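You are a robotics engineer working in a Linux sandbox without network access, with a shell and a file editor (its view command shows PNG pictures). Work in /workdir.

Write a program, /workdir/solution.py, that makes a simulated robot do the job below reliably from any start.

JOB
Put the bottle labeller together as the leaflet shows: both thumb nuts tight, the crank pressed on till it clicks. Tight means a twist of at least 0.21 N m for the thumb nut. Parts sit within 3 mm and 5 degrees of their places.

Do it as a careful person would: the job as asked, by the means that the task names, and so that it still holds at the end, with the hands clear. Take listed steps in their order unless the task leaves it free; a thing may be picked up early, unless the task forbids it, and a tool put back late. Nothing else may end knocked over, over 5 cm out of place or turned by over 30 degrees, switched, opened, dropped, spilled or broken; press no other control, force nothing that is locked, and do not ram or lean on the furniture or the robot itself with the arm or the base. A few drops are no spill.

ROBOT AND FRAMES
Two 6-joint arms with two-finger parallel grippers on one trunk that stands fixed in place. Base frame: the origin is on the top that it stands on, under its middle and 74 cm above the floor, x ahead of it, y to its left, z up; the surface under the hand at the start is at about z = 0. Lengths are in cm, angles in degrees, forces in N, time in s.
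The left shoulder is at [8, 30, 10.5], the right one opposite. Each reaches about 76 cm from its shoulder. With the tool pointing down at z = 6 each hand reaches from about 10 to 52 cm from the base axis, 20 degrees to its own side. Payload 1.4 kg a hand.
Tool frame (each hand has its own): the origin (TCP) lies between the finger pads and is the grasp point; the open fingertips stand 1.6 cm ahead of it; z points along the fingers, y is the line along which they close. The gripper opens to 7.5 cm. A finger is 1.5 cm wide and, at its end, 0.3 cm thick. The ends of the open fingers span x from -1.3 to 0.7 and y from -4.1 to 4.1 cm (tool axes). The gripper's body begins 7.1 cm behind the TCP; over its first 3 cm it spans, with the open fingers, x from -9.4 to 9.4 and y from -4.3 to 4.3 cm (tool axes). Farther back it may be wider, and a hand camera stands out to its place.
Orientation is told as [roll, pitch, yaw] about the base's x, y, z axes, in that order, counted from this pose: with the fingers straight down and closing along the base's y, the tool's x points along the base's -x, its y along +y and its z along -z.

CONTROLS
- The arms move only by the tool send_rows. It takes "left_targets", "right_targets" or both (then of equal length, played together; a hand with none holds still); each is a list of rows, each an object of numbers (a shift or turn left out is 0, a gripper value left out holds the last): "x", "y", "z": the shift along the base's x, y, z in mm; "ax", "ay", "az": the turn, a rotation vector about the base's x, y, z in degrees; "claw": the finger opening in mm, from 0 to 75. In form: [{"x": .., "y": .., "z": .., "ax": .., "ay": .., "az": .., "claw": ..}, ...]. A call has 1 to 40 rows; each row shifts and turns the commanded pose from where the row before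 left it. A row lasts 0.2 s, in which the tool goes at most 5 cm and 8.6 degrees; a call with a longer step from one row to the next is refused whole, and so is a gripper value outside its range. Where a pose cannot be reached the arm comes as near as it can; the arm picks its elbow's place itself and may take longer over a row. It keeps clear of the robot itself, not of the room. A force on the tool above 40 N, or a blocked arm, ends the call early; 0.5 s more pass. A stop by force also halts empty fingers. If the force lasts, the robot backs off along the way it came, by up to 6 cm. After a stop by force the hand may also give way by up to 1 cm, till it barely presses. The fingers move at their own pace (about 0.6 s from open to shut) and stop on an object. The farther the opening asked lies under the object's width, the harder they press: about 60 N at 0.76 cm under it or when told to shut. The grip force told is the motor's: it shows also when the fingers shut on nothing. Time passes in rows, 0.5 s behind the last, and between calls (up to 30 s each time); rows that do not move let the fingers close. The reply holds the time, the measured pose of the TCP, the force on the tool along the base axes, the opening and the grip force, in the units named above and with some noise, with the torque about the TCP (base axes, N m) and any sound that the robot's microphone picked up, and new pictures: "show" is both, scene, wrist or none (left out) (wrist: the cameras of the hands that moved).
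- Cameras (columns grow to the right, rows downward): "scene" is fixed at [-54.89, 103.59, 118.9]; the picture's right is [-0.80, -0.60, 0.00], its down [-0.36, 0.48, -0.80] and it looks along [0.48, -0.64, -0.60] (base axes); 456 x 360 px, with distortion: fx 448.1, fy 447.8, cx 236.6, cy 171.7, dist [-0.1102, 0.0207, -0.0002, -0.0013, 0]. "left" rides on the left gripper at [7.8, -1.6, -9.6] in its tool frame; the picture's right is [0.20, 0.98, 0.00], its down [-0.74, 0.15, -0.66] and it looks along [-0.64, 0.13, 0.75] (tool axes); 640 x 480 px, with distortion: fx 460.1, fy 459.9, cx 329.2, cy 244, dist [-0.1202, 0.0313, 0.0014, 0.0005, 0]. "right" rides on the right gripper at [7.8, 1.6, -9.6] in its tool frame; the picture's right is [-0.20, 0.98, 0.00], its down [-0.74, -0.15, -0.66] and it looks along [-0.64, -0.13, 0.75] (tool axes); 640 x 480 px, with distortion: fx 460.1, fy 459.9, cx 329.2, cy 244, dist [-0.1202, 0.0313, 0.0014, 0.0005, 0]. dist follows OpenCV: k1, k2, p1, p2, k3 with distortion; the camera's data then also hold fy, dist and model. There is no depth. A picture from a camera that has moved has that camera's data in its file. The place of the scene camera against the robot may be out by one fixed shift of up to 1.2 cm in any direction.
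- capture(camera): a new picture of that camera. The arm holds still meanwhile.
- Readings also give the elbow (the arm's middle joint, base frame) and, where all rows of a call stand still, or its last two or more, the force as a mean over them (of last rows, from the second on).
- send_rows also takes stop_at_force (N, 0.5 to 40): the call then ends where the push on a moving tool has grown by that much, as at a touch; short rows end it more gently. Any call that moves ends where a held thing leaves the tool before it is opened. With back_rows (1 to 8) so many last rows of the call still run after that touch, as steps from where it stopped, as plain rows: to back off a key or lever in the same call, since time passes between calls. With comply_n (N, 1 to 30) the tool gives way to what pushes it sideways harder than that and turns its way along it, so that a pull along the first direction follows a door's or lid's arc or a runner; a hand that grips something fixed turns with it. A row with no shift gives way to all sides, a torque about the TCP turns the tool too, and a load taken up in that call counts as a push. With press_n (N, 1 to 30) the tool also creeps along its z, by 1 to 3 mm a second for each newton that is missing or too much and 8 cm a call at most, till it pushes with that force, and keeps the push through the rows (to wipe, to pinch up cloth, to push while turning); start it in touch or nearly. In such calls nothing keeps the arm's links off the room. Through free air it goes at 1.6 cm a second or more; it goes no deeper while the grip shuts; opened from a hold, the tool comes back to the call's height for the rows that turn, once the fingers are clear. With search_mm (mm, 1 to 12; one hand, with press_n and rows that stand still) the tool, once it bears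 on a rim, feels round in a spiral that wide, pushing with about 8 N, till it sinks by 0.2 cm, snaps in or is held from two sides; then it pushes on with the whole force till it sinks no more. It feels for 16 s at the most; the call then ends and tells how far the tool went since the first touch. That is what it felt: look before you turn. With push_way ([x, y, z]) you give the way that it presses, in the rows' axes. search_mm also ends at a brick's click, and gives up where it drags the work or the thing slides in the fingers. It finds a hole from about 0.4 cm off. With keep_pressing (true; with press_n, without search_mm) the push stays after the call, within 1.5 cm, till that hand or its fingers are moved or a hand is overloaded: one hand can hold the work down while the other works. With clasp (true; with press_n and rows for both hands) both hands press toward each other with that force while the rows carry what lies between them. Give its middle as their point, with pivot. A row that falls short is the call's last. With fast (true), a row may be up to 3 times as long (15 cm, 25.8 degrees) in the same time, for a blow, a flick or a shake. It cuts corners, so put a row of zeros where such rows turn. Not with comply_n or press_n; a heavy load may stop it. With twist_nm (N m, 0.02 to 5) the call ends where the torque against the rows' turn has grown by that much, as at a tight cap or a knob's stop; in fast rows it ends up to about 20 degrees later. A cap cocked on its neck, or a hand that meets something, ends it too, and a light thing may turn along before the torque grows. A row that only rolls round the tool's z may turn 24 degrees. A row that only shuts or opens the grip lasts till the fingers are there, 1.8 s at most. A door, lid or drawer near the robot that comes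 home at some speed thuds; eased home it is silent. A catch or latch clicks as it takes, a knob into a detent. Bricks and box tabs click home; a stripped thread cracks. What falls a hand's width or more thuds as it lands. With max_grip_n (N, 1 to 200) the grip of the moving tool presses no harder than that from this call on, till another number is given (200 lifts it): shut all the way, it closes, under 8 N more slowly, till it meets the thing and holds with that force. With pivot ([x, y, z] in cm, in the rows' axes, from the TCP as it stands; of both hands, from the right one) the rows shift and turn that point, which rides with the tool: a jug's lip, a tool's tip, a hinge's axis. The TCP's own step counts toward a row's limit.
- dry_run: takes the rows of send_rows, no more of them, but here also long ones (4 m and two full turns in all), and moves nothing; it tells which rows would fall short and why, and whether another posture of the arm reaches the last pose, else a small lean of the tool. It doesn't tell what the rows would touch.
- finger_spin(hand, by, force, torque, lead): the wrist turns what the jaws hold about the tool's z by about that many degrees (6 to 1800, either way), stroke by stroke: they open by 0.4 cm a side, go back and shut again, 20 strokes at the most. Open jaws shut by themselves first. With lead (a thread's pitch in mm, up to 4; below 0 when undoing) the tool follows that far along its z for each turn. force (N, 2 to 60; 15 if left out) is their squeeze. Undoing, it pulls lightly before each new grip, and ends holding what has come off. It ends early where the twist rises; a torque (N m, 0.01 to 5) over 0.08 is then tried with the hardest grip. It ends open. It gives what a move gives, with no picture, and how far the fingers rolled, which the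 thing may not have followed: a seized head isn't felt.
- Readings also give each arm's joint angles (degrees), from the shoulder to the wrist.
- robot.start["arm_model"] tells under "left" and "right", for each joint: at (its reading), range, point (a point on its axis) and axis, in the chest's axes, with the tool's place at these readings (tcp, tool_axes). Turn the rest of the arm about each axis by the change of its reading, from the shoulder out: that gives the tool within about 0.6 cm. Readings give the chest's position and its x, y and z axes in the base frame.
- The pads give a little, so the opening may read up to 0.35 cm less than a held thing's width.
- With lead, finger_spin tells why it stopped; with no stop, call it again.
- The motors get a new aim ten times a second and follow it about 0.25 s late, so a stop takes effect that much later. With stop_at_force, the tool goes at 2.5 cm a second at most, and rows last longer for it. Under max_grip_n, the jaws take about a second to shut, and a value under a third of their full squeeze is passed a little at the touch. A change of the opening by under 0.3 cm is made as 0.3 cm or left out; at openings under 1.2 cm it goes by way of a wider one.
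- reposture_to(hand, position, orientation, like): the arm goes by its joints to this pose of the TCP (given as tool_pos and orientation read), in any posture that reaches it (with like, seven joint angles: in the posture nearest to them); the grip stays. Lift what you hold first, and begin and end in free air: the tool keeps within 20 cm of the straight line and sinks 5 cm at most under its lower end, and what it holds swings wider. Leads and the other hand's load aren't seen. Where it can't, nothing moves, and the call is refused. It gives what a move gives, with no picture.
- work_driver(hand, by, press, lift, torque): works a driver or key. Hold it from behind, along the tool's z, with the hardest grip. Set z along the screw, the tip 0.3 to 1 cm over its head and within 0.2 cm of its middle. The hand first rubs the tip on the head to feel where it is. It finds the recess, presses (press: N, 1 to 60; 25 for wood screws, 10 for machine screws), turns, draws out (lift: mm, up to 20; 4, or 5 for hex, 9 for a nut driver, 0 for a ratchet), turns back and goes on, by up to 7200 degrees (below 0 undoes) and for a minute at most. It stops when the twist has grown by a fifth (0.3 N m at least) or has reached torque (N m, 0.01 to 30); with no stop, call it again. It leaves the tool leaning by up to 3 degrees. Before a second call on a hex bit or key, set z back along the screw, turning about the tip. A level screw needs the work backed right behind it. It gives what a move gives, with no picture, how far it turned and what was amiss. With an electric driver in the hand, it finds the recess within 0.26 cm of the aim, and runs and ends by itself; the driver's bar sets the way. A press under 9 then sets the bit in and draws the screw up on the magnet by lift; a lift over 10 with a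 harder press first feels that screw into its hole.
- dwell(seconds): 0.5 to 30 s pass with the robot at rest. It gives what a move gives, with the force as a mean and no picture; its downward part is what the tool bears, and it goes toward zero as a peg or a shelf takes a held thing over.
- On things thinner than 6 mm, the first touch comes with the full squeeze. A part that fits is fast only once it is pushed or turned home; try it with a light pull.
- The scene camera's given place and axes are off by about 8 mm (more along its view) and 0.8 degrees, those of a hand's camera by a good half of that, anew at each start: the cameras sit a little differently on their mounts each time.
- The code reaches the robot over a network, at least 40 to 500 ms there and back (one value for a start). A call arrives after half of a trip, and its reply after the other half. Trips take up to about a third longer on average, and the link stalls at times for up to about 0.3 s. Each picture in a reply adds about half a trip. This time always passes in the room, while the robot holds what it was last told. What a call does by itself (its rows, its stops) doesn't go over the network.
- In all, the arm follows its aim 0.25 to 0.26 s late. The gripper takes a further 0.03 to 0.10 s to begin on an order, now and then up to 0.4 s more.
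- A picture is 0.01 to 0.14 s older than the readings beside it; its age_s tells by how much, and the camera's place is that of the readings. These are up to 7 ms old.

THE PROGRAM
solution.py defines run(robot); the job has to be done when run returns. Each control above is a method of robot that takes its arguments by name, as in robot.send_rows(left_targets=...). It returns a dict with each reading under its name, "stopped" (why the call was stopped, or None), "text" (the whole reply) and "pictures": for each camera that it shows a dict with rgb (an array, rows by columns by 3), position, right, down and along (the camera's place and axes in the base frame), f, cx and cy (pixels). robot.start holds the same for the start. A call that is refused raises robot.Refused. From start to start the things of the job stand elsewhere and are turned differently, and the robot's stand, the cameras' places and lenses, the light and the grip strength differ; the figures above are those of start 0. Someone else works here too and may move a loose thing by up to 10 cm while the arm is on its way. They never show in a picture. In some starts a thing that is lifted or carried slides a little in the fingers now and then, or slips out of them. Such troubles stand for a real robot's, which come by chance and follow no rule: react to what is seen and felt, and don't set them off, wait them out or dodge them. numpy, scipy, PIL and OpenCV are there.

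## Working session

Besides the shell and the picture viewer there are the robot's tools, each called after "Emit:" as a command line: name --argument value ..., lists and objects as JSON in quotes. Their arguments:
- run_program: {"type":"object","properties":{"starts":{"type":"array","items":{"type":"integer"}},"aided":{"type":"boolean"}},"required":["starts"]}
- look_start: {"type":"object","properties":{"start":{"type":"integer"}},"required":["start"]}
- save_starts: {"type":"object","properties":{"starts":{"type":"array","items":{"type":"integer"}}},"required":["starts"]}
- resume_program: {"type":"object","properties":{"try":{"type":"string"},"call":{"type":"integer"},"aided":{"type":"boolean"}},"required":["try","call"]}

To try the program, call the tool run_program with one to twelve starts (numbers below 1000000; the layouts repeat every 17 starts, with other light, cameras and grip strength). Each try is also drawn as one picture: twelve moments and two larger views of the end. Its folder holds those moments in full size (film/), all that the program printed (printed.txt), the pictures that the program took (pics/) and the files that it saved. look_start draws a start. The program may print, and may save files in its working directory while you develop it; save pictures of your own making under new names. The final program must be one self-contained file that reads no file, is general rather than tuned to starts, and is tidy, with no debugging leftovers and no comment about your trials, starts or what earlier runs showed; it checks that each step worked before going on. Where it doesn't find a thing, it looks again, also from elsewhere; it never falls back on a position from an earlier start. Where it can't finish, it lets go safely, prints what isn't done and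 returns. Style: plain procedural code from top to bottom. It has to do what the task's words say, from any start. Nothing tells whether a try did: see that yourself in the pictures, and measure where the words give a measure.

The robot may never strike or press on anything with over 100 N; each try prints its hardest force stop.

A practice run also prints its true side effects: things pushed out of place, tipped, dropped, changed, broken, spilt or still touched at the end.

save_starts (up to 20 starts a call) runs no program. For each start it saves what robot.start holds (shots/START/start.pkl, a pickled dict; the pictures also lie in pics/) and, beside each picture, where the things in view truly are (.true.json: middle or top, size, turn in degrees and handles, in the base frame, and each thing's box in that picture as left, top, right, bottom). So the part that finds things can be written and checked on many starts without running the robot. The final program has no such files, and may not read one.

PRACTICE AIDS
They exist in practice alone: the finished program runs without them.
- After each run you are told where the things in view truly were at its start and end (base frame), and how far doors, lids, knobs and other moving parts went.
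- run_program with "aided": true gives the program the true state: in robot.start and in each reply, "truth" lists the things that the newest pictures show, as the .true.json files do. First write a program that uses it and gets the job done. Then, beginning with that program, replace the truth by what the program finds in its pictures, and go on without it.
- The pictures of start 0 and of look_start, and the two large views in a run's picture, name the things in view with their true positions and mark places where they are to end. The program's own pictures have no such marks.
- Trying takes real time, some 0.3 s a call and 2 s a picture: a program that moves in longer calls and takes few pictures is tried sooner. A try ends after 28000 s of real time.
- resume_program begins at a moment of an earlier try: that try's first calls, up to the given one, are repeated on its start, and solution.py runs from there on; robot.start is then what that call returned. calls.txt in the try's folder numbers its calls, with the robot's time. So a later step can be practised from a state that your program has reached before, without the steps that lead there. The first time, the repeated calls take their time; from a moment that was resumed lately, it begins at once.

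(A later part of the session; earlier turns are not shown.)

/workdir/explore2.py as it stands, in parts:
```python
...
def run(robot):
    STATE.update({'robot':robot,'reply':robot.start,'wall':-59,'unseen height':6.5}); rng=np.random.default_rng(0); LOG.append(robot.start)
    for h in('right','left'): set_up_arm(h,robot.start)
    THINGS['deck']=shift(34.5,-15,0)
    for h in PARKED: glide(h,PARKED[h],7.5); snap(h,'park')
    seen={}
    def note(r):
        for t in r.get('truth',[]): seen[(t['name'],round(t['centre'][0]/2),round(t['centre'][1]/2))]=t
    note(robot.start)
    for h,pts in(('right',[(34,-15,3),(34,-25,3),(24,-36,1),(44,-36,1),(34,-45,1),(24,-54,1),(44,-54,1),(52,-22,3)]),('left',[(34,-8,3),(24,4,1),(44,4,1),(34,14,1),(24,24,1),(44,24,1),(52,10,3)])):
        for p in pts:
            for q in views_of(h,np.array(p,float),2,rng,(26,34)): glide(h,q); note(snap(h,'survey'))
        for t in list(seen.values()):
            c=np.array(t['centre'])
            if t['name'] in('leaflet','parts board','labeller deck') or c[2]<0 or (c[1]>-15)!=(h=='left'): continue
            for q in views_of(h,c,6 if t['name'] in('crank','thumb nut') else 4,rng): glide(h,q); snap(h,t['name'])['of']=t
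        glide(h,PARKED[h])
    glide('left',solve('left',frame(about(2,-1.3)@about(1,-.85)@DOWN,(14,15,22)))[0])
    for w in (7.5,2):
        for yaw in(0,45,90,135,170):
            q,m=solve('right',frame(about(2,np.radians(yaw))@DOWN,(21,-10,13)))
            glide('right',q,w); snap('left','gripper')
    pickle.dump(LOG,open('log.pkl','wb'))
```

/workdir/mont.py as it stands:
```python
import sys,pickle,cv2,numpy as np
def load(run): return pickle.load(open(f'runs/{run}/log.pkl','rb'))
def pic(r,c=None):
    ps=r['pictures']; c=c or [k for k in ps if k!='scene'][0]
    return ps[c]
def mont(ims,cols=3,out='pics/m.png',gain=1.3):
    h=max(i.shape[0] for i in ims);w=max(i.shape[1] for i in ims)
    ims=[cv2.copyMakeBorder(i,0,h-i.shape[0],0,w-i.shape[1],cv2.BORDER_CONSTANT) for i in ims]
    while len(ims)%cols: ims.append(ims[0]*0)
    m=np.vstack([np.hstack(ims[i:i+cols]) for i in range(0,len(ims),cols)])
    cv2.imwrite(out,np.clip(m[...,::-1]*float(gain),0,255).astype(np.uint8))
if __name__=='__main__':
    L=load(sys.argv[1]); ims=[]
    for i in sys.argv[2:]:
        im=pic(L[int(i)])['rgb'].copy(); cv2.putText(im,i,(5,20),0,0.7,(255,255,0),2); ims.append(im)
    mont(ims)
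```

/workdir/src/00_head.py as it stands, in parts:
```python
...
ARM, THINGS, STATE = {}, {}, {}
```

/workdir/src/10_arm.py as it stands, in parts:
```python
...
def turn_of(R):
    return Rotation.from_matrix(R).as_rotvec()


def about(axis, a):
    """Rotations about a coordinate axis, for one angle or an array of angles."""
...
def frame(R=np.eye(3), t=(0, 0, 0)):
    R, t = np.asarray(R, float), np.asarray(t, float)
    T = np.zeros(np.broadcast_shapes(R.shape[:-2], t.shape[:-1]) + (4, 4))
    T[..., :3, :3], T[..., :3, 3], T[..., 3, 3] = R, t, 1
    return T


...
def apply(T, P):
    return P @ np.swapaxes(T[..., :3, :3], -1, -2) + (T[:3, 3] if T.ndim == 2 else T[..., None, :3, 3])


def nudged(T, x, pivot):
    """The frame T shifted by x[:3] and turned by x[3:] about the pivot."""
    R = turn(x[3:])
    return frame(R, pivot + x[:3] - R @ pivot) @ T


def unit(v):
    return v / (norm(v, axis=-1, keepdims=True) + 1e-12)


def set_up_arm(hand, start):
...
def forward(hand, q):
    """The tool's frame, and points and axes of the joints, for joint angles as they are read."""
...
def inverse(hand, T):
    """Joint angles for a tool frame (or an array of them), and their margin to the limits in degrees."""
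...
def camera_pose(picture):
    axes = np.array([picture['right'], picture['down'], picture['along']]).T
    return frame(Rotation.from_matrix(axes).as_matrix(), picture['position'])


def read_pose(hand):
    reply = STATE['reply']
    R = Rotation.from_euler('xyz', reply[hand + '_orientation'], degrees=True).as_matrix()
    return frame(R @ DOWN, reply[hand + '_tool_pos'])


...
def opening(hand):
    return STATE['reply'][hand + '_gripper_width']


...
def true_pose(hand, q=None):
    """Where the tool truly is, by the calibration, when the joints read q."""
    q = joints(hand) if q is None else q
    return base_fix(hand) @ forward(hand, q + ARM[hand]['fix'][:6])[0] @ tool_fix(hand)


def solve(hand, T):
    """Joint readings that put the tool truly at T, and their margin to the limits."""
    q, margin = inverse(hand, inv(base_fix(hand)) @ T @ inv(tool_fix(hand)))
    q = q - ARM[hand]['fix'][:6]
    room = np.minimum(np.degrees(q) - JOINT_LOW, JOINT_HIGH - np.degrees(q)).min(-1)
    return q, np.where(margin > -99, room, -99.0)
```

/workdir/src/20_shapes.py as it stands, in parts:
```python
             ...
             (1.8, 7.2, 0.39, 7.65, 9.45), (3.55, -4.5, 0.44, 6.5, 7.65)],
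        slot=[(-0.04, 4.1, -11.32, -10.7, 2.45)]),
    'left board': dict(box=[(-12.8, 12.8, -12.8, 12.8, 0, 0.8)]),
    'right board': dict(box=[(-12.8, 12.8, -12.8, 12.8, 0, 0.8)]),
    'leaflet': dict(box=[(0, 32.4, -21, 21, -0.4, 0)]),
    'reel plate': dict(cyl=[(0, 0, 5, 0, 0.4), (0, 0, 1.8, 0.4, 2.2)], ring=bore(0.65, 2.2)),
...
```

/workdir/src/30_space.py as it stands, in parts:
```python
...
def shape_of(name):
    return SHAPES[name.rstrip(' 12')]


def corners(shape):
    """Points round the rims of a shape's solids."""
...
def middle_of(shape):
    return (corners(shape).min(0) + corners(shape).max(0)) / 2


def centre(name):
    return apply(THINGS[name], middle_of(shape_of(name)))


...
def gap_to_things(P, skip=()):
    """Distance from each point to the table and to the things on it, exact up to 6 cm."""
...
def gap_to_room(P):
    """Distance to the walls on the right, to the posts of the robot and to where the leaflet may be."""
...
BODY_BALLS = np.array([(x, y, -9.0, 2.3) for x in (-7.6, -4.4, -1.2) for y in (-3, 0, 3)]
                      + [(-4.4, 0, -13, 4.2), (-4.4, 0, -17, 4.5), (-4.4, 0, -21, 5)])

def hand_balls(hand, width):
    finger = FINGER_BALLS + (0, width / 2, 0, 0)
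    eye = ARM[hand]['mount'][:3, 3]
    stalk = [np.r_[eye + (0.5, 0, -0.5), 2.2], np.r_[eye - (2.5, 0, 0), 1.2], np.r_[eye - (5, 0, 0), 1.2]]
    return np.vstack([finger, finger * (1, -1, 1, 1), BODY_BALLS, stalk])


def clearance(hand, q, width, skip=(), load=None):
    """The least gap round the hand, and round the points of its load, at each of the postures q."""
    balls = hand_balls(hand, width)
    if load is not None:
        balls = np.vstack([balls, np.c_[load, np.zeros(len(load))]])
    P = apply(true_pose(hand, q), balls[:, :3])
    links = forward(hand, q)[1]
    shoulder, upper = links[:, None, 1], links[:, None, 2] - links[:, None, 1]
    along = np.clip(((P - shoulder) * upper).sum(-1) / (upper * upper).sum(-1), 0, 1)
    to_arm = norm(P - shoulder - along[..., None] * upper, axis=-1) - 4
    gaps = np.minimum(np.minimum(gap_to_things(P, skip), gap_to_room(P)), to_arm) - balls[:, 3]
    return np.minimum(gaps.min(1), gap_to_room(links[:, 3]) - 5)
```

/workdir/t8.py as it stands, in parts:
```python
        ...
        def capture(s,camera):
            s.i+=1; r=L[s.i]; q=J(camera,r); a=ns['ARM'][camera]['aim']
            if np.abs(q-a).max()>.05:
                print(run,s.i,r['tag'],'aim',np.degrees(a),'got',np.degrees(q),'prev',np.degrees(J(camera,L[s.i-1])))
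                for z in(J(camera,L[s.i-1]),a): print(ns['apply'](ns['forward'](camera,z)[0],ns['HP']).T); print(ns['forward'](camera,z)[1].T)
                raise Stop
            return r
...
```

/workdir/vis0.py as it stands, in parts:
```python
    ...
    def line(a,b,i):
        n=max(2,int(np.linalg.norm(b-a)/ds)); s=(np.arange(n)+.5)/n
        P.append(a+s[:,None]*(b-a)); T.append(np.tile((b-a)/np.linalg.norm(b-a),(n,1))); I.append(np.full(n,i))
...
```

```bash
cd /workdir; cat > src/50_seeing.py <<'E'


# ---------------------------------------------------------------- seeing

WIDTH, HEIGHT = 700, 530
FINGER_EDGES = [[(0.68, 0.29, 1.56), (0.68, 0.78, -1.1), (0.68, 2.42, -5.05)],
                [(0.55, 0, 1.6), (-0.25, 0, 1.58), (-0.5, 0, 1.42), (-1.45, 0, 0.48), (-3.0, 0.06, -1.28),
                 (-4.65, 0.2, -3.08)]]
FINGER_PIECES = [
    [(x, y, 1.6) for x in (0.68, -0.3) for y in (0, 0.29)] + [(x, y, -1.1) for x in (0.68, -2.9) for y in (0, 0.78)],
    [(x, y, -1.1) for x in (0.68, -2.9) for y in (0, 0.78)] + [(x, 2.65, -5.5) for x in (0.68, -6.8)]
    + [(x, y, -7.2) for x in (0.68, -8.2) for y in (0.3, 2.65)]]
BODY_PIECE = [(x, y, z) for x in (-9.4, 1.0) for y in (-6, 6) for z in (-6.3, -10)]
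HULLS = [np.unique(ConvexHull(p).equations.round(5), axis=0) for p in FINGER_PIECES + [BODY_PIECE]]


def make_view(hand, picture):
    """An undistorted picture as brightness and two tints, with the state of the hand that took it."""
    f, cx, cy = picture['f'], picture['cx'], picture['cy']
    lens = np.array([[f, 0, cx], [0, picture['fy'], cy], [0, 0, 1]])
    ideal = np.array([[f, 0, cx + 30], [0, f, cy + 25], [0, 0, 1]])
    mx, my = cv2.initUndistortRectifyMap(lens, np.array(picture['dist']), None, ideal, (WIDTH, HEIGHT), cv2.CV_32FC1)
    rgb = cv2.remap(picture['rgb'], mx, my, cv2.INTER_CUBIC, borderMode=cv2.BORDER_REPLICATE)
    r, g, b = cv2.split(np.log(cv2.GaussianBlur(rgb.astype(np.float32), (0, 0), 0.8) + 20))
    rows, columns = picture['rgb'].shape[:2]
    view = dict(hand=hand, f=f, c=ideal[:2, 2], width=opening(hand), load=ARM[hand]['load'],
                q=inverse(hand, camera_pose(picture) @ inv(ARM[hand]['told']))[0],
                image=np.dstack([(r + g + b) / 3, 1.5 * (r - g), 1.5 * ((r + g) / 2 - b)]), rgb=rgb,
                inside=(mx > 3) & (my > 3) & (mx < columns - 4) & (my < rows - 4))
    place_view(view)
    return view


def place_view(view):
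    view['tool'] = true_pose(view['hand'], view['q'])
    view['T'] = view['tool'] @ ARM[view['hand']]['mount']


def look(hand):
    return make_view(hand, STATE['robot'].capture(camera=hand)['pictures'][hand])


def project(view, P):
    c = (P - view['T'][:3, 3]) @ view['T'][:3, :3]
    return view['f'] * c[..., :2] / np.maximum(c[..., 2:], 0.5) + view['c']


def pixel(image, u):
    """The image's values at the pixels u, and zero outside it."""
    column, row = np.rint(u[..., 0]).astype(int), np.rint(u[..., 1]).astype(int)
    inside = (column >= 0) & (column < WIDTH) & (row >= 0) & (row < HEIGHT)
    return image[row * inside, column * inside] * inside


def segment(a, b, step):
    a, b = np.array(a, float), np.array(b, float)
    count = max(2, int(norm(b - a) / step))
    return np.c_[a + (np.arange(count)[:, None] + 0.5) / count * (b - a), np.tile(unit(b - a), (count, 1))]


def circle(x, y, r, z, step):
    a = np.linspace(0, 2 * np.pi, max(12, int(2 * np.pi * r / step)), endpoint=False)
    return np.c_[x + r * np.cos(a), y + r * np.sin(a), z + 0 * a, -np.sin(a), np.cos(a), 0 * a]


def edges(shape, eye):
    """Points and tangents along a shape's sharp edges, and along its round sides as seen from the eye."""
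    step = shape.get('step', 0.2)
    if 'edges' not in shape:
        found = [circle(x, y, r, z, step) for x, y, r, *ends in shape.get('cyl', []) + shape.get('ring', [])
                 for z in ends]
        for x0, x1, y0, y1, *ends in shape.get('box', []) + shape.get('slot', []):
            rim = [(x0, y0), (x1, y0), (x1, y1), (x0, y1)]
            found += [segment(rim[i - 1] + (z,), rim[i] + (z,), step) for i in range(4) for z in ends]
            found += [segment(p + (ends[0],), p + (ends[1],), step) for p in rim if len(ends) == 2]
        shape['edges'] = np.vstack(found)
    found = [shape['edges']]
    for x, y, r, z0, z1 in shape.get('cyl', []):
        away = np.hypot(eye[0] - x, eye[1] - y)
        for side in (-1, 1) if away > r else ():
            a = np.arctan2(eye[1] - y, eye[0] - x) + side * np.arccos(r / away)
            foot = (x + r * np.cos(a), y + r * np.sin(a))
            found.append(segment(foot + (z0,), foot + (z1,), step))
    return np.vstack(found)


def behind_shape(shape, Q, eye, shrink):
    """Which of the points Q the shape hides from the eye, all in the shape's frame."""
    D, hidden = eye - Q + 1e-9, np.zeros(len(Q), bool)
    for x, y, r, z0, z1 in shape.get('cyl', []):
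        p, a = Q[:, :2] - (x, y), (D[:, :2] ** 2).sum(1)
        b = (p * D[:, :2]).sum(1) / a
        half = np.sqrt(np.maximum(b * b - ((p * p).sum(1) - (r - shrink) ** 2) / a, 0))
        low, high = (z0 + shrink - Q[:, 2]) / D[:, 2], (z1 - shrink - Q[:, 2]) / D[:, 2]
        enter = np.maximum(np.maximum(-b - half, np.minimum(low, high)), 0)
        hidden |= enter < np.minimum(np.minimum(-b + half, np.maximum(low, high)), 1)
    for box in shape.get('box', []):
        low, high = (np.add(box[0::2], shrink) - Q) / D, (np.subtract(box[1::2], shrink) - Q) / D
        hidden |= np.maximum(np.minimum(low, high).max(1), 0) < np.minimum(np.maximum(low, high).min(1), 1)
    return hidden


def behind_hand(hand, width, Q):
    """Which of the points Q, in the tool's frame, the hand hides from its own camera."""
    eye, hidden = ARM[hand]['mount'][:3, 3], np.zeros(len(Q), bool)
    for hull, side, out in [(h, s, width / 2) for h in HULLS[:2] for s in (-1, 1)] + [(HULLS[2], 1, 0)]:
        p, e = Q * (1, side, 1) - (0, out, 0), eye * (1, side, 1) - (0, out, 0)
        rate = (e - p) @ hull[:, :3].T + 1e-9
        s = (0.08 - p @ hull[:, :3].T - hull[:, 3]) / rate
        hidden |= np.maximum(np.where(rate < 0, s, 0).max(1), 0) < np.minimum(np.where(rate > 0, s, 1).min(1), 1)
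    return hidden


def behind_things(view, P, name):
    """Which of the points P are hidden by things other than the named one."""
    eye, hidden = view['T'][:3, 3], np.zeros(len(P), bool)
    others = dict(THINGS)
    if view['load']:
        others[view['load']['name']] = view['tool'] @ view['load']['pose']
    u = project(view, P)
    for other, T in others.items():
        if other != name and len(P):
            box = project(view, apply(T, corners(shape_of(other))))
            near = ((u > box.min(0) - 15) & (u < box.max(0) + 15)).all(1) & ~hidden
            if near.any():
                hidden[near] = behind_shape(shape_of(other), apply(inv(T), P[near]), apply(inv(T), eye), 0.12)
    return hidden


def own_edges(view, name, T):
    """Points and tangents of the edges that the thing itself does not hide."""
    eye = apply(inv(T), view['T'][:3, 3])
    E = edges(shape_of(name), eye)
    E = E[~behind_shape(shape_of(name), E[:, :3], eye, 0.012)]
    return apply(T, E[:, :3]), E[:, 3:] @ T[:3, :3].T


def normals(view, P, tangents):
    u = project(view, P)
    return u, unit((project(view, P + 0.01 * tangents) - u)[..., ::-1] * (-1, 1))


def outline(view, name, T):
    """The edge points of a thing that should show in a view, their pixels and their normals there."""
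    P, tangents = own_edges(view, name, T)
    u, n = normals(view, P, tangents)
    shows = pixel(view['inside'], u) & ((P - view['T'][:3, 3]) @ view['T'][:3, 2] > 2)
    shows[shows] = ~behind_hand(view['hand'], view['width'], apply(inv(view['tool']), P[shows]))
    shows[shows] = ~behind_things(view, P[shows], name)
    return P[shows], u[shows], n[shows]


def match(view, u, n, reach, faint=0.04):
    """Offsets along the normals to the nearest clear edge in the picture, and how clear each is."""
    s = np.arange(-int(reach) - 2, int(reach) + 3, dtype=np.float32)
    profile = 0
    for aside in (-1.2, 0, 1.2):
        at = (u[:, None] + s[:, None] * n[:, None] + aside * (n[:, ::-1] * (1, -1))[:, None]).astype(np.float32)
        profile = profile + cv2.remap(view['image'], at[..., 0], at[..., 1], cv2.INTER_LINEAR,
                                      borderMode=cv2.BORDER_REPLICATE) / 3
    slope = norm(profile[:, 2:] - profile[:, :-2], axis=2) / 2
    a, b, c, s = slope[:, :-2], slope[:, 1:-1], slope[:, 2:], s[2:-2]
    merit = ((b >= a) & (b > c)) * b / (b + faint) * np.exp(-0.5 * (s / (0.7 * reach)) ** 2)
    best = np.arange(len(u)), merit.argmax(1)
    a, b, c = a[best], b[best], c[best]
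    offset = s[best[1]] + np.clip(0.5 * (a - c) / (a - 2 * b + c - 1e-9), -0.5, 0.5)
    return offset, (merit[best] > 0) * b * b / (b * b + 0.02 ** 2)


def slopes(view, P, n, pivot):
    """How far each edge moves along its normal in the picture, per shift and turn about the pivot."""
    c = (P - view['T'][:3, 3]) @ view['T'][:3, :3]
    g = view['f'] / c[:, 2:] * np.c_[n, -(n * c[:, :2]).sum(1) / c[:, 2]] @ view['T'][:3, :3].T
    return np.c_[g, np.cross(P - pivot, g)]


def change(A, B, pivot):
    """The shift and turn about the pivot that take frame A to frame B."""
    M = B @ inv(A)
    return np.concatenate([apply(M, pivot) - pivot, turn_of(M[:3, :3])])


def fit(name, T, views, reaches, spread, slack=1.5):
    """Refines a thing's pose on its edges in the views.

    The spread is how far the pose may be off, as six deviations along the base axes. Each view may also
    be off by some pixels of slack. Returns the pose, the share of edges found, their number and the
    information that they give.
    """
    middle, first, size = middle_of(shape_of(name)), T, 6 + 2 * len(views)
    stiff = np.diag(np.r_[spread, [slack] * (size - 6)] ** -2.0)
    offsets = np.zeros((len(views), 2))
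    for reach in reaches:
        pivot, rows, misses, weights = apply(T, middle), [], [], []
        for i, view in enumerate(views):
            P, u, n = outline(view, name, T)
            if len(P) > 3:
                miss, weight = match(view, u + offsets[i], n, reach)
                row = np.zeros((len(P), size))
                row[:, :6], row[:, 6 + 2 * i:8 + 2 * i] = slopes(view, P, n, pivot), n
                rows.append(row), misses.append(miss), weights.append(weight)
        if not rows:
            return T, 0.0, 0, np.zeros((6, 6))
        J, miss, weight = np.vstack(rows), np.concatenate(misses), np.concatenate(weights)
        drift, x = np.r_[change(first, T, pivot), offsets.ravel()], np.zeros(size)
        for _ in range(5):
            w = weight / (1 + ((miss - J @ x) / (0.35 * reach)) ** 2) ** 2 / max(1.5, 0.5 * reach) ** 2
            information = J.T @ (J * w[:, None])
            x = np.linalg.solve(information + stiff, J.T @ (w * miss) - stiff @ drift)
        T, offsets = nudged(T, x[:6], pivot), offsets + x[6:].reshape(-1, 2)
    share = np.mean(weight * np.exp(-0.5 * (miss - J @ x) ** 2))
    return T, share, len(miss), information[:6, :6]


def fit_mount(view):
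    """Finds where the camera truly sits on its hand, from the edges of the fingers."""
    hand = view['hand']
    lines = [(np.array(line) + (0, view['width'] / 2, 0)) * (1, side, 1) for line in FINGER_EDGES for side in (-1, 1)]
    E = np.vstack([segment(a, b, 0.1) for line in lines for a, b in zip(line[:-1], line[1:])])
    told = mount = ARM[hand]['told']
    stiff = np.diag(np.repeat([0.5, 0.005], 3) ** -2.0)
    for reach in (40, 30, 20, 12, 8, 5, 3, 2, 2):
        camera, eye = dict(view, T=mount), mount[:3, 3]
        u, n = normals(camera, E[:, :3], E[:, 3:])
        shows = (u[:, 0] > 40) & (u[:, 0] < WIDTH - 40) & (u[:, 1] < HEIGHT - 40)
        miss, weight = match(camera, u[shows], n[shows], reach, faint=0.25)
        J, x = -slopes(camera, E[shows, :3], n[shows], eye), np.zeros(6)
        for _ in range(8):
            w = weight / (1 + ((miss - J @ x) / (0.3 * reach)) ** 2) ** 2 / (0.8 * reach) ** 2
            x = np.linalg.solve(J.T @ (J * w[:, None]) + stiff, J.T @ (w * miss) - stiff @ change(told, mount, eye))
        mount = nudged(mount, x, eye)
    return mount, np.mean(np.abs(miss - J @ x) < 1)
E
cat > dev.py <<'E'
import glob,pickle,cv2,numpy as np
from mont import mont
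np.set_printoptions(precision=2,suppress=True,linewidth=200)
for f in sorted(glob.glob('/workdir/src/*.py')): exec(compile(open(f).read(),f,'exec'))
def draw(v,items,s=1,crop=None,gain=1.5):
    im=cv2.resize(np.clip(v['rgb']*float(gain),0,255).astype(np.uint8),None,fx=s,fy=s,interpolation=cv2.INTER_CUBIC); c=None
    for name,T in items:
        u=outline(v,name,T)[1]
        if c is None: c=project(v,apply(T,middle_of(shape_of(name))))*s
        for a in np.rint((u+.5)*s-.5).astype(int): im[max(a[1],0):a[1]+1+(s>2),max(a[0],0):a[0]+1+(s>2)]=(255,0,255)
    if crop: im=cv2.getRectSubPix(im,(crop,crop),(float(round(c[0]))+.5,float(round(c[1]))+.5))
    return im
def explore_views(run):
    L=pickle.load(open(f'/workdir/runs/{run}/log.pkl','rb')); THINGS.clear()
    STATE.update({'reply':L[0],'wall':-59,'unseen height':0})
    for h in('right','left'): set_up_arm(h,L[0])
    V=[]
    for r in L[1:]:
        STATE['reply']=r['read']; h=r['hand']; v=make_view(h,r['pictures'][h]); v.update(tag=r['tag'],of=r.get('of'),truth=r['truth'])
        if r['tag']=='park': ARM[h]['mount'],s=fit_mount(v); place_view(v); print(h,'mount',s.round(2),change(ARM[h]['told'],ARM[h]['mount'],ARM[h]['told'][:3,3]))
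        V.append(v)
    return L,V
E
cat > t9.py <<'E'
from dev import *
L,V=explore_views('008_start14')
ims=[]
for v in [v for v in V if v['tag']=='gripper']:
    r=[r for r in L[1:] if r['tag']=='gripper'][len(ims)]; STATE['reply']=r['read']
    im=np.clip(v['rgb']*1.9,0,255).astype(np.uint8); B=hand_balls('right',opening('right')); P=apply(read_pose('right'),B[:,:3]); u=project(v,P); z=(P-v['T'][:3,3])@v['T'][:3,2]
    for a,r in zip(u,B[:,3]*v['f']/z): cv2.circle(im,(int(a[0]),int(a[1])),int(r),(255,255,0),1)
    ims.append(cv2.resize(im[::-1,::-1],None,fx=.7,fy=.7,interpolation=cv2.INTER_AREA))
mont(ims[:8],4,gain=1)
ims=[]
for run in('008_start14','008_start9'):
    L,V=explore_views(run)
    for tag in('crank','thumb nut'):
        for v in [v for v in V if v['tag']==tag][:6]:
            c=project(v,np.array(v['of']['centre'])); im=cv2.getRectSubPix(v['rgb'],(200,200),tuple(map(float,c))); ims.append(cv2.resize(np.clip(im*(3. if tag=='crank' else 1.6),0,255).astype(np.uint8),None,fx=1.6,fy=1.6,interpolation=cv2.INTER_CUBIC))
mont(ims,6,'pics/m2.png',gain=1)
E
python3 t9.py
```

```text
right mount 0.92 [-0.09  0.32  0.13  0.    0.    0.  ]
left mount 0.64 [-0.1   0.17  0.04 -0.    0.   -0.  ]
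right mount 0.92 [-0.09  0.32  0.13  0.    0.    0.  ]
left mount 0.64 [-0.1   0.17  0.04 -0.    0.   -0.  ]
right mount 0.96 [ 0.57 -0.05 -0.14  0.01  0.    0.  ]
left mount 0.95 [-0.15 -0.31  0.53  0.    0.   -0.  ]
```

View /workdir/pics/m.png

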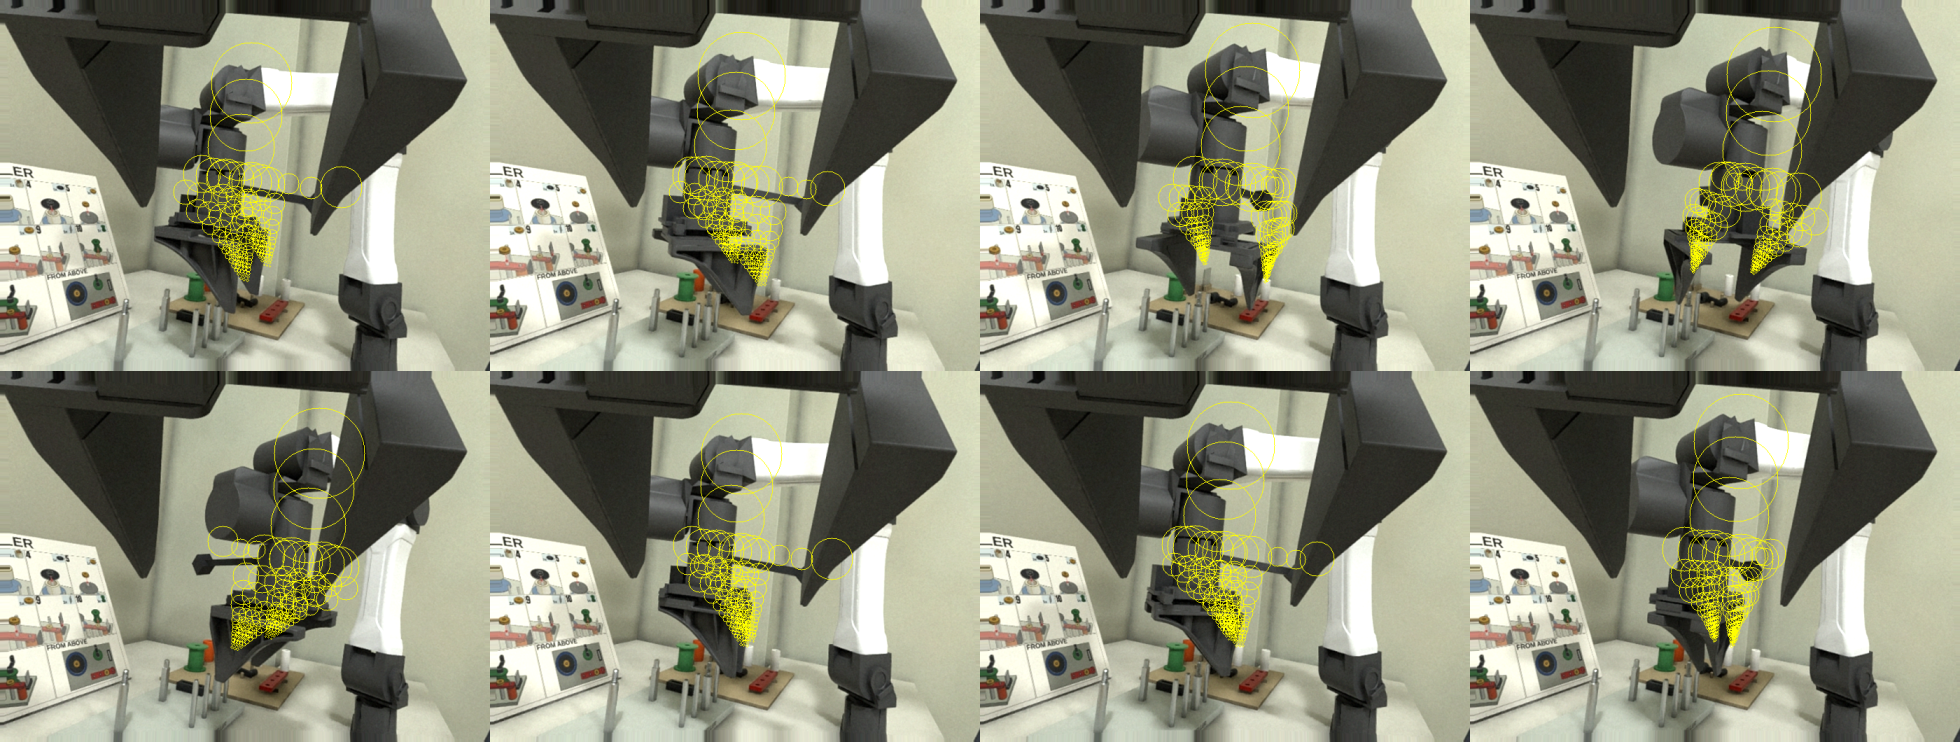

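View /workdir/pics/m2.png

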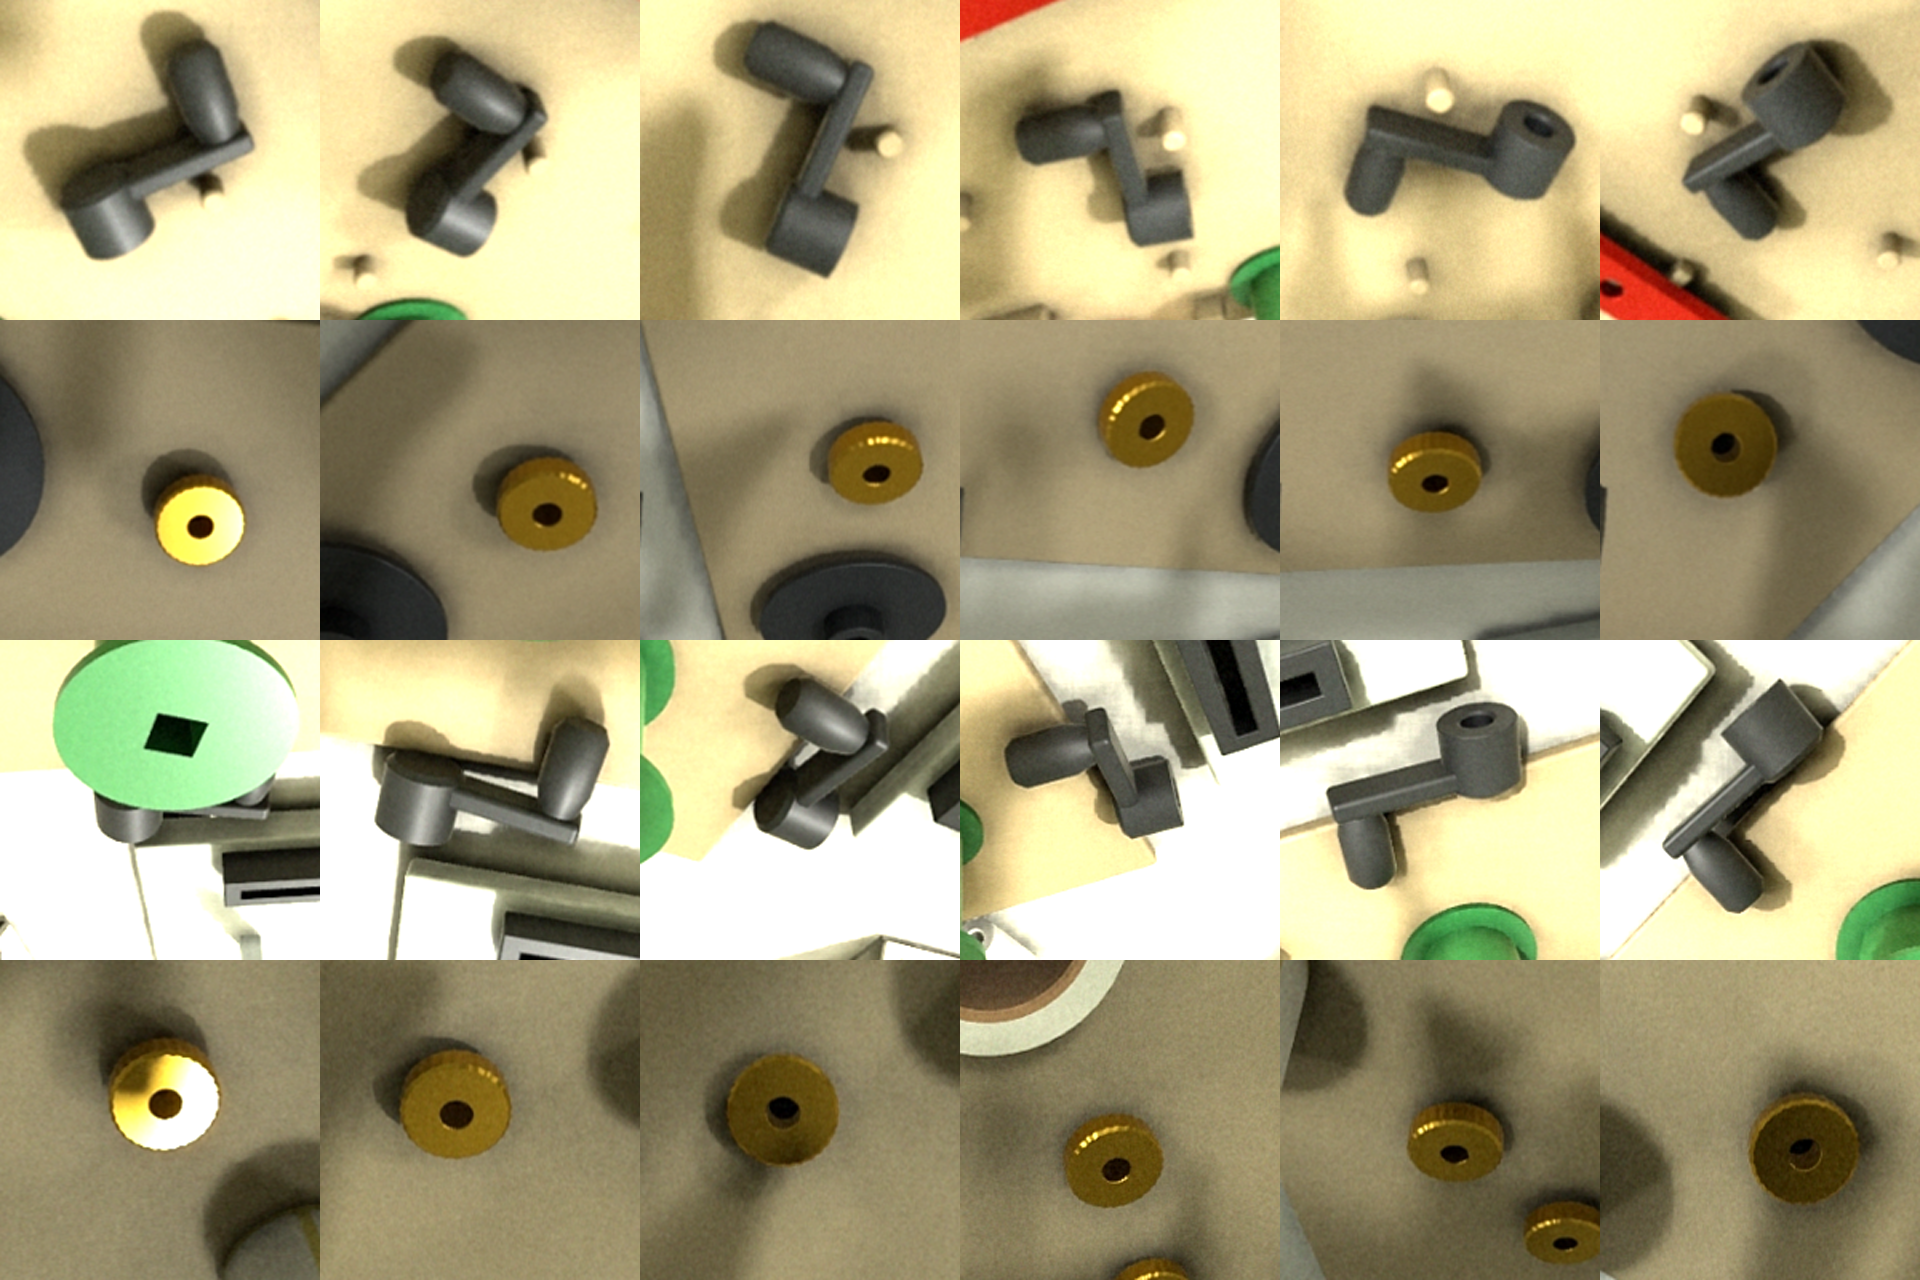

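```bash
cd /workdir; python3 - <<'E'
s=open('src/30_space.py').read()
old=s[s.index("    links = forward(hand, q)[1]"):]
new='''    _, links, axes = forward(hand, q)
    shoulder, upper = links[:, None, 1], links[:, None, 2] - links[:, None, 1]
    along = np.clip(((P - shoulder) * upper).sum(-1) / (upper * upper).sum(-1), 0, 1)
    to_arm = norm(P - shoulder - along[..., None] * upper, axis=-1) - 4
    gaps = np.minimum(np.minimum(gap_to_things(P, skip), gap_to_room(P)), to_arm) - balls[:, 3]
    motors = np.stack([links[:, 3], links[:, 4] - 6 * axes[:, 4]], 1)
    return np.minimum(gaps.min(1), np.minimum(gap_to_things(motors, skip), gap_to_room(motors)).min(1) - 4.8)
'''
s=s.replace(old,new).replace("[(-4.4, 0, -13, 4.2), (-4.4, 0, -17, 4.5), (-4.4, 0, -21, 5)]","[(-4.4, 0, -13, 3.8), (-4.4, 0, -17, 4.2)]")
open('src/30_space.py','w').write(s)
s=open('src/20_shapes.py').read()
s=s.replace("dict(box=[(-12.8, 12.8, -12.8, 12.8, 0, 0.8)])","dict(box=[(-12.8, 12.8, -12.8, 12.8, 0, 0.8)], step=0.4)").replace("-0.4, 0)]),","-0.4, 0)], step=0.6),").replace("-10.7, 2.45)]),","-10.7, 2.45)], step=0.3),")
open('src/20_shapes.py','w').write(s)
E
cat > src/60_finding.py <<'E'


# ---------------------------------------------------------------- finding things

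def open_view(view):
    """The part of the picture that the hand leaves free."""
    mask, camera = view['inside'].astype(np.uint8), dict(view, T=ARM[view['hand']]['mount'])
    pieces = [(np.array(p) + (0, view['width'] / 2, 0)) * (1, s, 1) for p in FINGER_PIECES for s in (-1, 1)]
    for piece in pieces:
        cv2.fillConvexPoly(mask, cv2.convexHull(project(camera, piece).astype(np.int32)), 0)
    mask[HEIGHT - 70:] = 0
    return cv2.erode(mask, np.ones((9, 9), np.uint8))


def edge_maps(view, tolerance):
    """For each of eight directions, how clear an edge of that direction lies within the tolerance."""
    key = ('edges', tolerance)
    if key not in view:
        image = cv2.GaussianBlur(view['image'], (0, 0), 1.0)
        gx, gy = (cv2.Sobel(image, cv2.CV_32F, *order) / 8 for order in ((1, 0), (0, 1)))
        a, b = (gx * gx - gy * gy).sum(2), 2 * (gx * gy).sum(2)
        power = np.hypot(a, b) + 1e-9
        view['open'] = open_view(view)
        clear = power / (power + 0.015 ** 2) * view['open']
        disc = cv2.getStructuringElement(cv2.MORPH_ELLIPSE, (2 * tolerance + 1,) * 2)
        maps = []
        for angle in np.arange(8) * np.pi / 4:
            along = np.maximum((a * np.cos(angle) + b * np.sin(angle)) / power, 0) ** 2
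            maps.append(cv2.dilate(cv2.blur((255 * clear * along).astype(np.uint8), (3, 3)), disc))
        view[key] = np.array(maps)
    return view[key]


def rate_places(name, R, places, views, tolerance):
    """How well the views show a thing's edges, if it is turned by R and has its middle at each of the places."""
    total, count = np.zeros(len(places)), np.zeros(len(places))
    blocks = np.unique(places[:, :2] // 12, axis=0, return_inverse=True)[1].ravel()
    for block in range(blocks.max() + 1):
        among = np.flatnonzero(blocks == block)
        middle = places[among].mean(0)
        for view in views:
            if np.abs(project(view, middle) - view['c']).max() > 520:
                continue
            P, tangents = own_edges(view, name, frame(R, middle - R @ middle_of(shape_of(name))))
            few = np.linspace(0, len(P) - 1, min(len(P), 70)).astype(int)
            n = normals(view, P[few], tangents[few])[1]
            direction = np.rint(np.arctan2(n[:, 1], n[:, 0]) * 8 / np.pi).astype(int) % 8
            u = project(view, P[few] + (places[among] - middle)[:, None])
            column, row = np.clip(u[..., 0], 0, WIDTH - 1).astype(int), np.clip(u[..., 1], 0, HEIGHT - 1).astype(int)
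            found = edge_maps(view, tolerance)[direction, row, column] * (colour_map(view, name)[row, column] / 255.0 ** 2)
            total[among] += found.mean(1)
            count[among] += view['open'][row, column].mean(1)
    return total / (count + 0.3)


def colour_map(view, name):
    """Where the picture comes near a thing's colour."""
    colour = shape_of(name).get('colour')
    if ('colour', colour) not in view:
        near = np.ones((HEIGHT, WIDTH))
        view['colour', colour] = cv2.dilate((255 * near).astype(np.uint8), np.ones((15, 15), np.uint8))
    return view['colour', colour]


def grid(x0, x1, y0, y1, step=0.5):
    return np.mgrid[x0:x1 + 0.01:step, y0:y1 + 0.01:step].reshape(2, -1).T


def best_poses(name, options, views, tolerance, count):
    """The best rated poses, apart from one another, among options of a turn and places for the middle."""
    rated = []
    for R, places in options:
        if len(places):
            rates = rate_places(name, R, places, views, tolerance)
            for _ in range(3):
                i = rates.argmax()
                rated.append((rates[i], R, places[i]))
                rates[norm(places - places[i], axis=1) < 2] = 0
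    chosen = []
    for _, R, place in sorted(rated, key=lambda entry: -entry[0]):
        if len(chosen) < count and sum(norm(place - other) < 2 for _, other in chosen) < 3:
            chosen.append((R, place))
    return [frame(R, place - R @ middle_of(shape_of(name))) for R, place in chosen]


# ---------------------------------------------------------------- calibration

LANDMARKS = {'deck': (26, 44, -30, -4), 'right board': (24, 44, -56, -36), 'left board': (22, 44, 2, 26)}


def sight(name, view, starts, reaches):
    """Fits a landmark in one view. A good fit is kept as a sighting, for the calibration."""
    fits = [fit(name, T, [view], reaches, [2, 2, 2, 0.06, 0.06, 0.06], slack=0.01) for T in starts]
    T, share, count, information = max(fits, key=lambda found: found[1] * found[2] / (found[2] + 40))
    if share < 0.5 or count < 70:
        return None
    pivot = apply(T, middle_of(shape_of(name)))
    spread = inv(information + 1e-3 * np.eye(6))
    eye = view['T'][:3, 3]
    lever = np.eye(6)
    lever[:3, 3:] = np.cross(np.eye(3), pivot - eye).T
    spread = 4 * spread + lever @ np.diag(np.repeat([0.06, 0.003], 3) ** 2) @ lever.T
    STATE['sightings'] = [s for s in STATE['sightings'] if s['view'] is not view or s['name'] != name]
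    STATE['sightings'].append(dict(name=name, view=view, seen=inv(view['T']) @ T, weight=np.linalg.cholesky(inv(spread)).T))
    return T


def calibrate(views):
    """Finds the offsets of the arms, and the places of the landmarks on the table, that fit all sightings."""
    names = sorted({s['name'] for s in STATE['sightings']})
    spread = np.tile(np.repeat([0.03, 0.03, 0.5, 0.02, 0.08, 0.005], 3), 2)

    def misfit(x):
        ARM['left']['fix'], ARM['right']['fix'] = x[:18], x[18:36]
        for name, (px, py, yaw) in zip(names, x[36:].reshape(-1, 3)):
            THINGS[name] = frame(about(2, yaw), (px, py, 0))
        misses = [x[:36] / spread]
        for hand in ARM:
            own = [s for s in STATE['sightings'] if s['view']['hand'] == hand]
            cameras = true_pose(hand, np.array([s['view']['q'] for s in own]).reshape(-1, 6)) @ ARM[hand]['mount']
            for s, camera in zip(own, cameras):
                miss = s['weight'] @ change(THINGS[s['name']], camera @ s['seen'], centre(s['name']))
                misses.append(miss / (1 + miss @ miss / 25) ** 0.35)
        return np.concatenate(misses)

    places = [(*THINGS[name][:2, 3], np.arctan2(THINGS[name][1, 0], THINGS[name][0, 0])) for name in names]
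    first = np.r_[ARM['left']['fix'], ARM['right']['fix'], np.ravel(places)]
    misfit(least_squares(misfit, first, x_scale=np.r_[spread, [1, 1, 0.03] * len(names)], max_nfev=8).x)
    for view in views:
        place_view(view)


def find_landmark(name, views):
    """Looks for a landmark in the views of one hand, till three of them agree on it."""
    x0, x1, y0, y1 = LANDMARKS[name]
    expected = centre(name) if name in THINGS else np.array([(x0 + x1) / 2, (y0 + y1) / 2, 0])
    points = np.c_[grid(-12, 12, -12, 12, 3), np.zeros(81)] + expected * (1, 1, 0)
    found = []
    for view in sorted(views, key=lambda v: -pixel(open_view(v), project(v, points)).mean())[:6]:
        height = middle_of(shape_of(name))[2]
        places = np.array([(x, y, height + z) for x, y in grid(x0, x1, y0, y1, 0.8) for z in (-1.2, 0, 1.2)])
        options = [(about(2, yaw), places) for yaw in np.radians(np.arange(-28, 29, 4))]
        T = sight(name, view, best_poses(name, options, [view], 7, 5), (20, 14, 9, 6, 4, 3, 2))
        if T is not None:
            found.append(T)
            if sum(norm(T[:3, 3] - other[:3, 3]) < 4 for other in found) >= 3:
                break
    if found:
        typical = min(found, key=lambda T: sum(norm(T[:3, 3] - other[:3, 3]) for other in found))
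        THINGS.setdefault(name, typical)
    return bool(found)
E
cat > t10.py <<'E'
from dev import *
import time,sys
for run in sys.argv[1:]:
    L,V=explore_views(run); STATE['sightings']=[]; t0=time.time()
    S={h:[v for v in V if v['hand']==h and v['tag']=='survey'] for h in ARM}
    for h in ARM:
        ms=[fit_mount(v) for v in S[h][:6]]; print(h,np.array([np.r_[change(ARM[h]['told'],m,ARM[h]['told'][:3,3])*[1,1,1,57,57,57],s] for m,s in ms]).std(0)); ARM[h]['mount']=max(ms,key=lambda m:m[1])[0]
    for v in V: place_view(v)
    for name,h in(('deck','right'),('right board','right'),('left board','left'),('deck','left')):
        n=len(STATE['sightings']); print(name,h,find_landmark(name,S[h]),len(STATE['sightings'])-n,THINGS[name][:3,3],round(time.time()-t0,1))
        calibrate(V)
    for reaches in((14,9,6,4,3,2),(5,3,2,2)):
        for v in S['right']+S['left']:
            for name in LANDMARKS: sight(name,v,[THINGS[name]],reaches)
        calibrate(V); print(len(STATE['sightings']),round(time.time()-t0,1))
    for h in ARM: print(h,ARM[h]['fix']*np.repeat([57.3,57.3,1,57.3,1,57.3],3))
    for n in LANDMARKS: print(n,THINGS[n][:2,3],np.degrees(np.arctan2(THINGS[n][1,0],THINGS[n][0,0])).round(1))
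    print([(t['name'],t['centre'],t['yaw']) for t in L[0]['truth'] if t['name'] in('parts board','labeller deck')])
    m=np.array([norm(s['weight']@change(THINGS[s['name']],s['view']['T']@s['seen'],centre(s['name']))) for s in STATE['sightings']]); print(m.round(1))
    pickle.dump((ARM,THINGS),open(f'runs/{run}/cal.pkl','wb'))
mont([cv2.resize(draw(v,list(THINGS.items())),None,fx=.7,fy=.7,interpolation=cv2.INTER_AREA) for v in S['right'][::2]+S['left'][::4]],4,gain=1)
E
python3 t10.py 008_start14 008_start16 008_start9
```

```text
right mount 0.92 [-0.09  0.32  0.13  0.    0.    0.  ]
left mount 0.64 [-0.1   0.17  0.04 -0.    0.   -0.  ]
right [0.01 0.   0.01 0.03 0.02 0.04 0.03]
left [0.01 0.01 0.04 0.1  0.09 0.05 0.07]
deck right True 3 [ 35.04 -14.35   0.63] 2.2
right board right True 3 [ 34.17 -44.73  -0.53] 3.6
left board left True 3 [31.11 15.52 -0.94] 5.0
deck left True 3 [ 33.91 -15.01   0.  ] 7.0
46 9.5
47 11.2
right [-2.06  0.39 -0.04  1.82  1.24 -0.5   0.49 -0.07 -0.31 -0.47 -0.5   0.59 -0.04  0.02 -0.16  0.03 -0.37 -0.03]
left [-2.09  0.35 -0.75 -4.13 -1.41  0.96 -0.49  0.07  0.03  0.57 -0.25  0.25 -0.08 -0.03 -0.06  0.02 -0.14  0.06]
deck [ 34.94 -16.17] -1.5
right board [ 34.26 -45.84] -1.1
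left board [32.9  15.66] -16.4
[('parts board', [31.7, 16.5, 0.4], -105.0), ('parts board', [34.7, -44.2, 1.1], -89.0)]
[12.8  3.8  2.   2.3  2.9  1.2  3.2  2.3  3.   2.3  2.7  2.7  3.   2.3  2.5  1.8  2.5  2.8 24.3  0.5  2.2  2.3  4.3  2.2  4.2  1.5  3.5  2.6  1.6  2.   0.2  1.6  1.5  3.3  2.2  0.6  1.7  0.7  1.1
  2.1  1.9  2.1  1.   2.8  1.3  2.9  2.2]
right mount 0.87 [-0.44  0.05  0.61 -0.   -0.    0.  ]
left mount 0.85 [-0.42  0.31  0.38 -0.    0.    0.  ]
right [0.   0.   0.01 0.02 0.02 0.02 0.01]
left [0.01 0.01 0.01 0.02 0.03 0.03 0.05]
deck right True 3 [ 35.28 -14.88   0.54] 2.3
right board right True 4 [ 32.98 -45.13  -0.43] 3.7
left board left True 3 [35.66 14.64 -0.84] 5.1
deck left True 3 [ 32.97 -14.71   0.  ] 7.3
47 10.0
47 11.8
right [-0.63  0.52  0.52  3.13 -1.42 -1.21 -0.01 -0.21 -0.25 -0.47 -1.27  0.19 -0.06 -0.01 -0.11  0.21 -0.25 -0.03]
left [ 0.99  1.13  0.32  3.05  1.57 -1.28  0.01  0.21  0.04  0.84 -0.91 -0.09 -0.09 -0.07 -0.11 -0.14 -0.1   0.03]
deck [ 32.92 -15.2 ] -0.1
right board [ 32.73 -45.36] -0.2
left board [34.05 15.49] -2.7
[('parts board', [35.5, 15.4, 0.4], -93.0), ('parts board', [34.3, -45.1, 1.1], -90.0), ('labeller deck', [34.5, -15.0, 4.8], -90.0)]
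[4.7 2.8 2.1 1.  2.7 2.5 5.1 3.1 1.4 2.9 1.6 5.1 3.4 1.8 2.5 4.  2.2 4.  2.9 1.7 2.4 1.5 3.6 2.2 1.1 1.5 1.8 2.9 1.3 4.8 2.1 2.2 1.1 3.  1.8 2.3 2.1 2.1 1.6 5.1 1.2 2.2 1.1 2.5 2.9 1.5 1.8]
right mount 0.96 [ 0.57 -0.05 -0.14  0.01  0.    0.  ]
left mount 0.95 [-0.15 -0.31  0.53  0.    0.   -0.  ]
right [0.01 0.01 0.02 0.04 0.03 0.05 0.03]
left [0.   0.01 0.   0.02 0.01 0.02 0.02]
deck right True 3 [ 34.28 -15.77  -0.63] 2.4
right board right True 4 [ 36.13 -43.97  -1.2 ] 3.9
left board left True 3 [33.13 11.61 -0.34] 5.4
deck left True 3 [ 35.   -13.84   0.  ] 7.7
49 10.2
49 12.3
right [-0.26 -0.18  0.29 -2.28 -2.34 -1.8  -0.25 -0.3  -0.44 -0.8  -0.37 -0.09 -0.04  0.04 -0.13  0.16 -0.21 -0.09]
left [ 1.47  0.56  0.99  0.74  0.51 -2.38  0.25  0.3   0.17  1.18 -0.55 -0.75 -0.07 -0.02 -0.06  0.17 -0.21 -0.05]
deck [ 34.86 -14.78] 0.4
right board [ 35.1  -44.14] 0.4
left board [33.44 13.01] -1.3
[('parts board', [34.5, -44.0, 1.1], -90.0), ('parts board', [33.4, 12.6, 0.4], -92.0), ('labeller deck', [34.5, -15.0, 4.8], -90.0)]
[3.8 3.6 7.5 1.3 0.4 2.8 1.3 3.8 1.9 2.4 2.2 2.2 2.2 2.7 1.5 2.6 3.4 1.9 2.7 4.6 1.1 2.5 2.  3.  1.2 5.7 1.2 3.2 3.6 2.2 1.4 2.2 1.5 4.9 0.8 1.3 2.4 2.6 1.7 2.7 1.5 2.1 2.8 1.3 1.7 2.4 2.7 1.9 3.7]
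```

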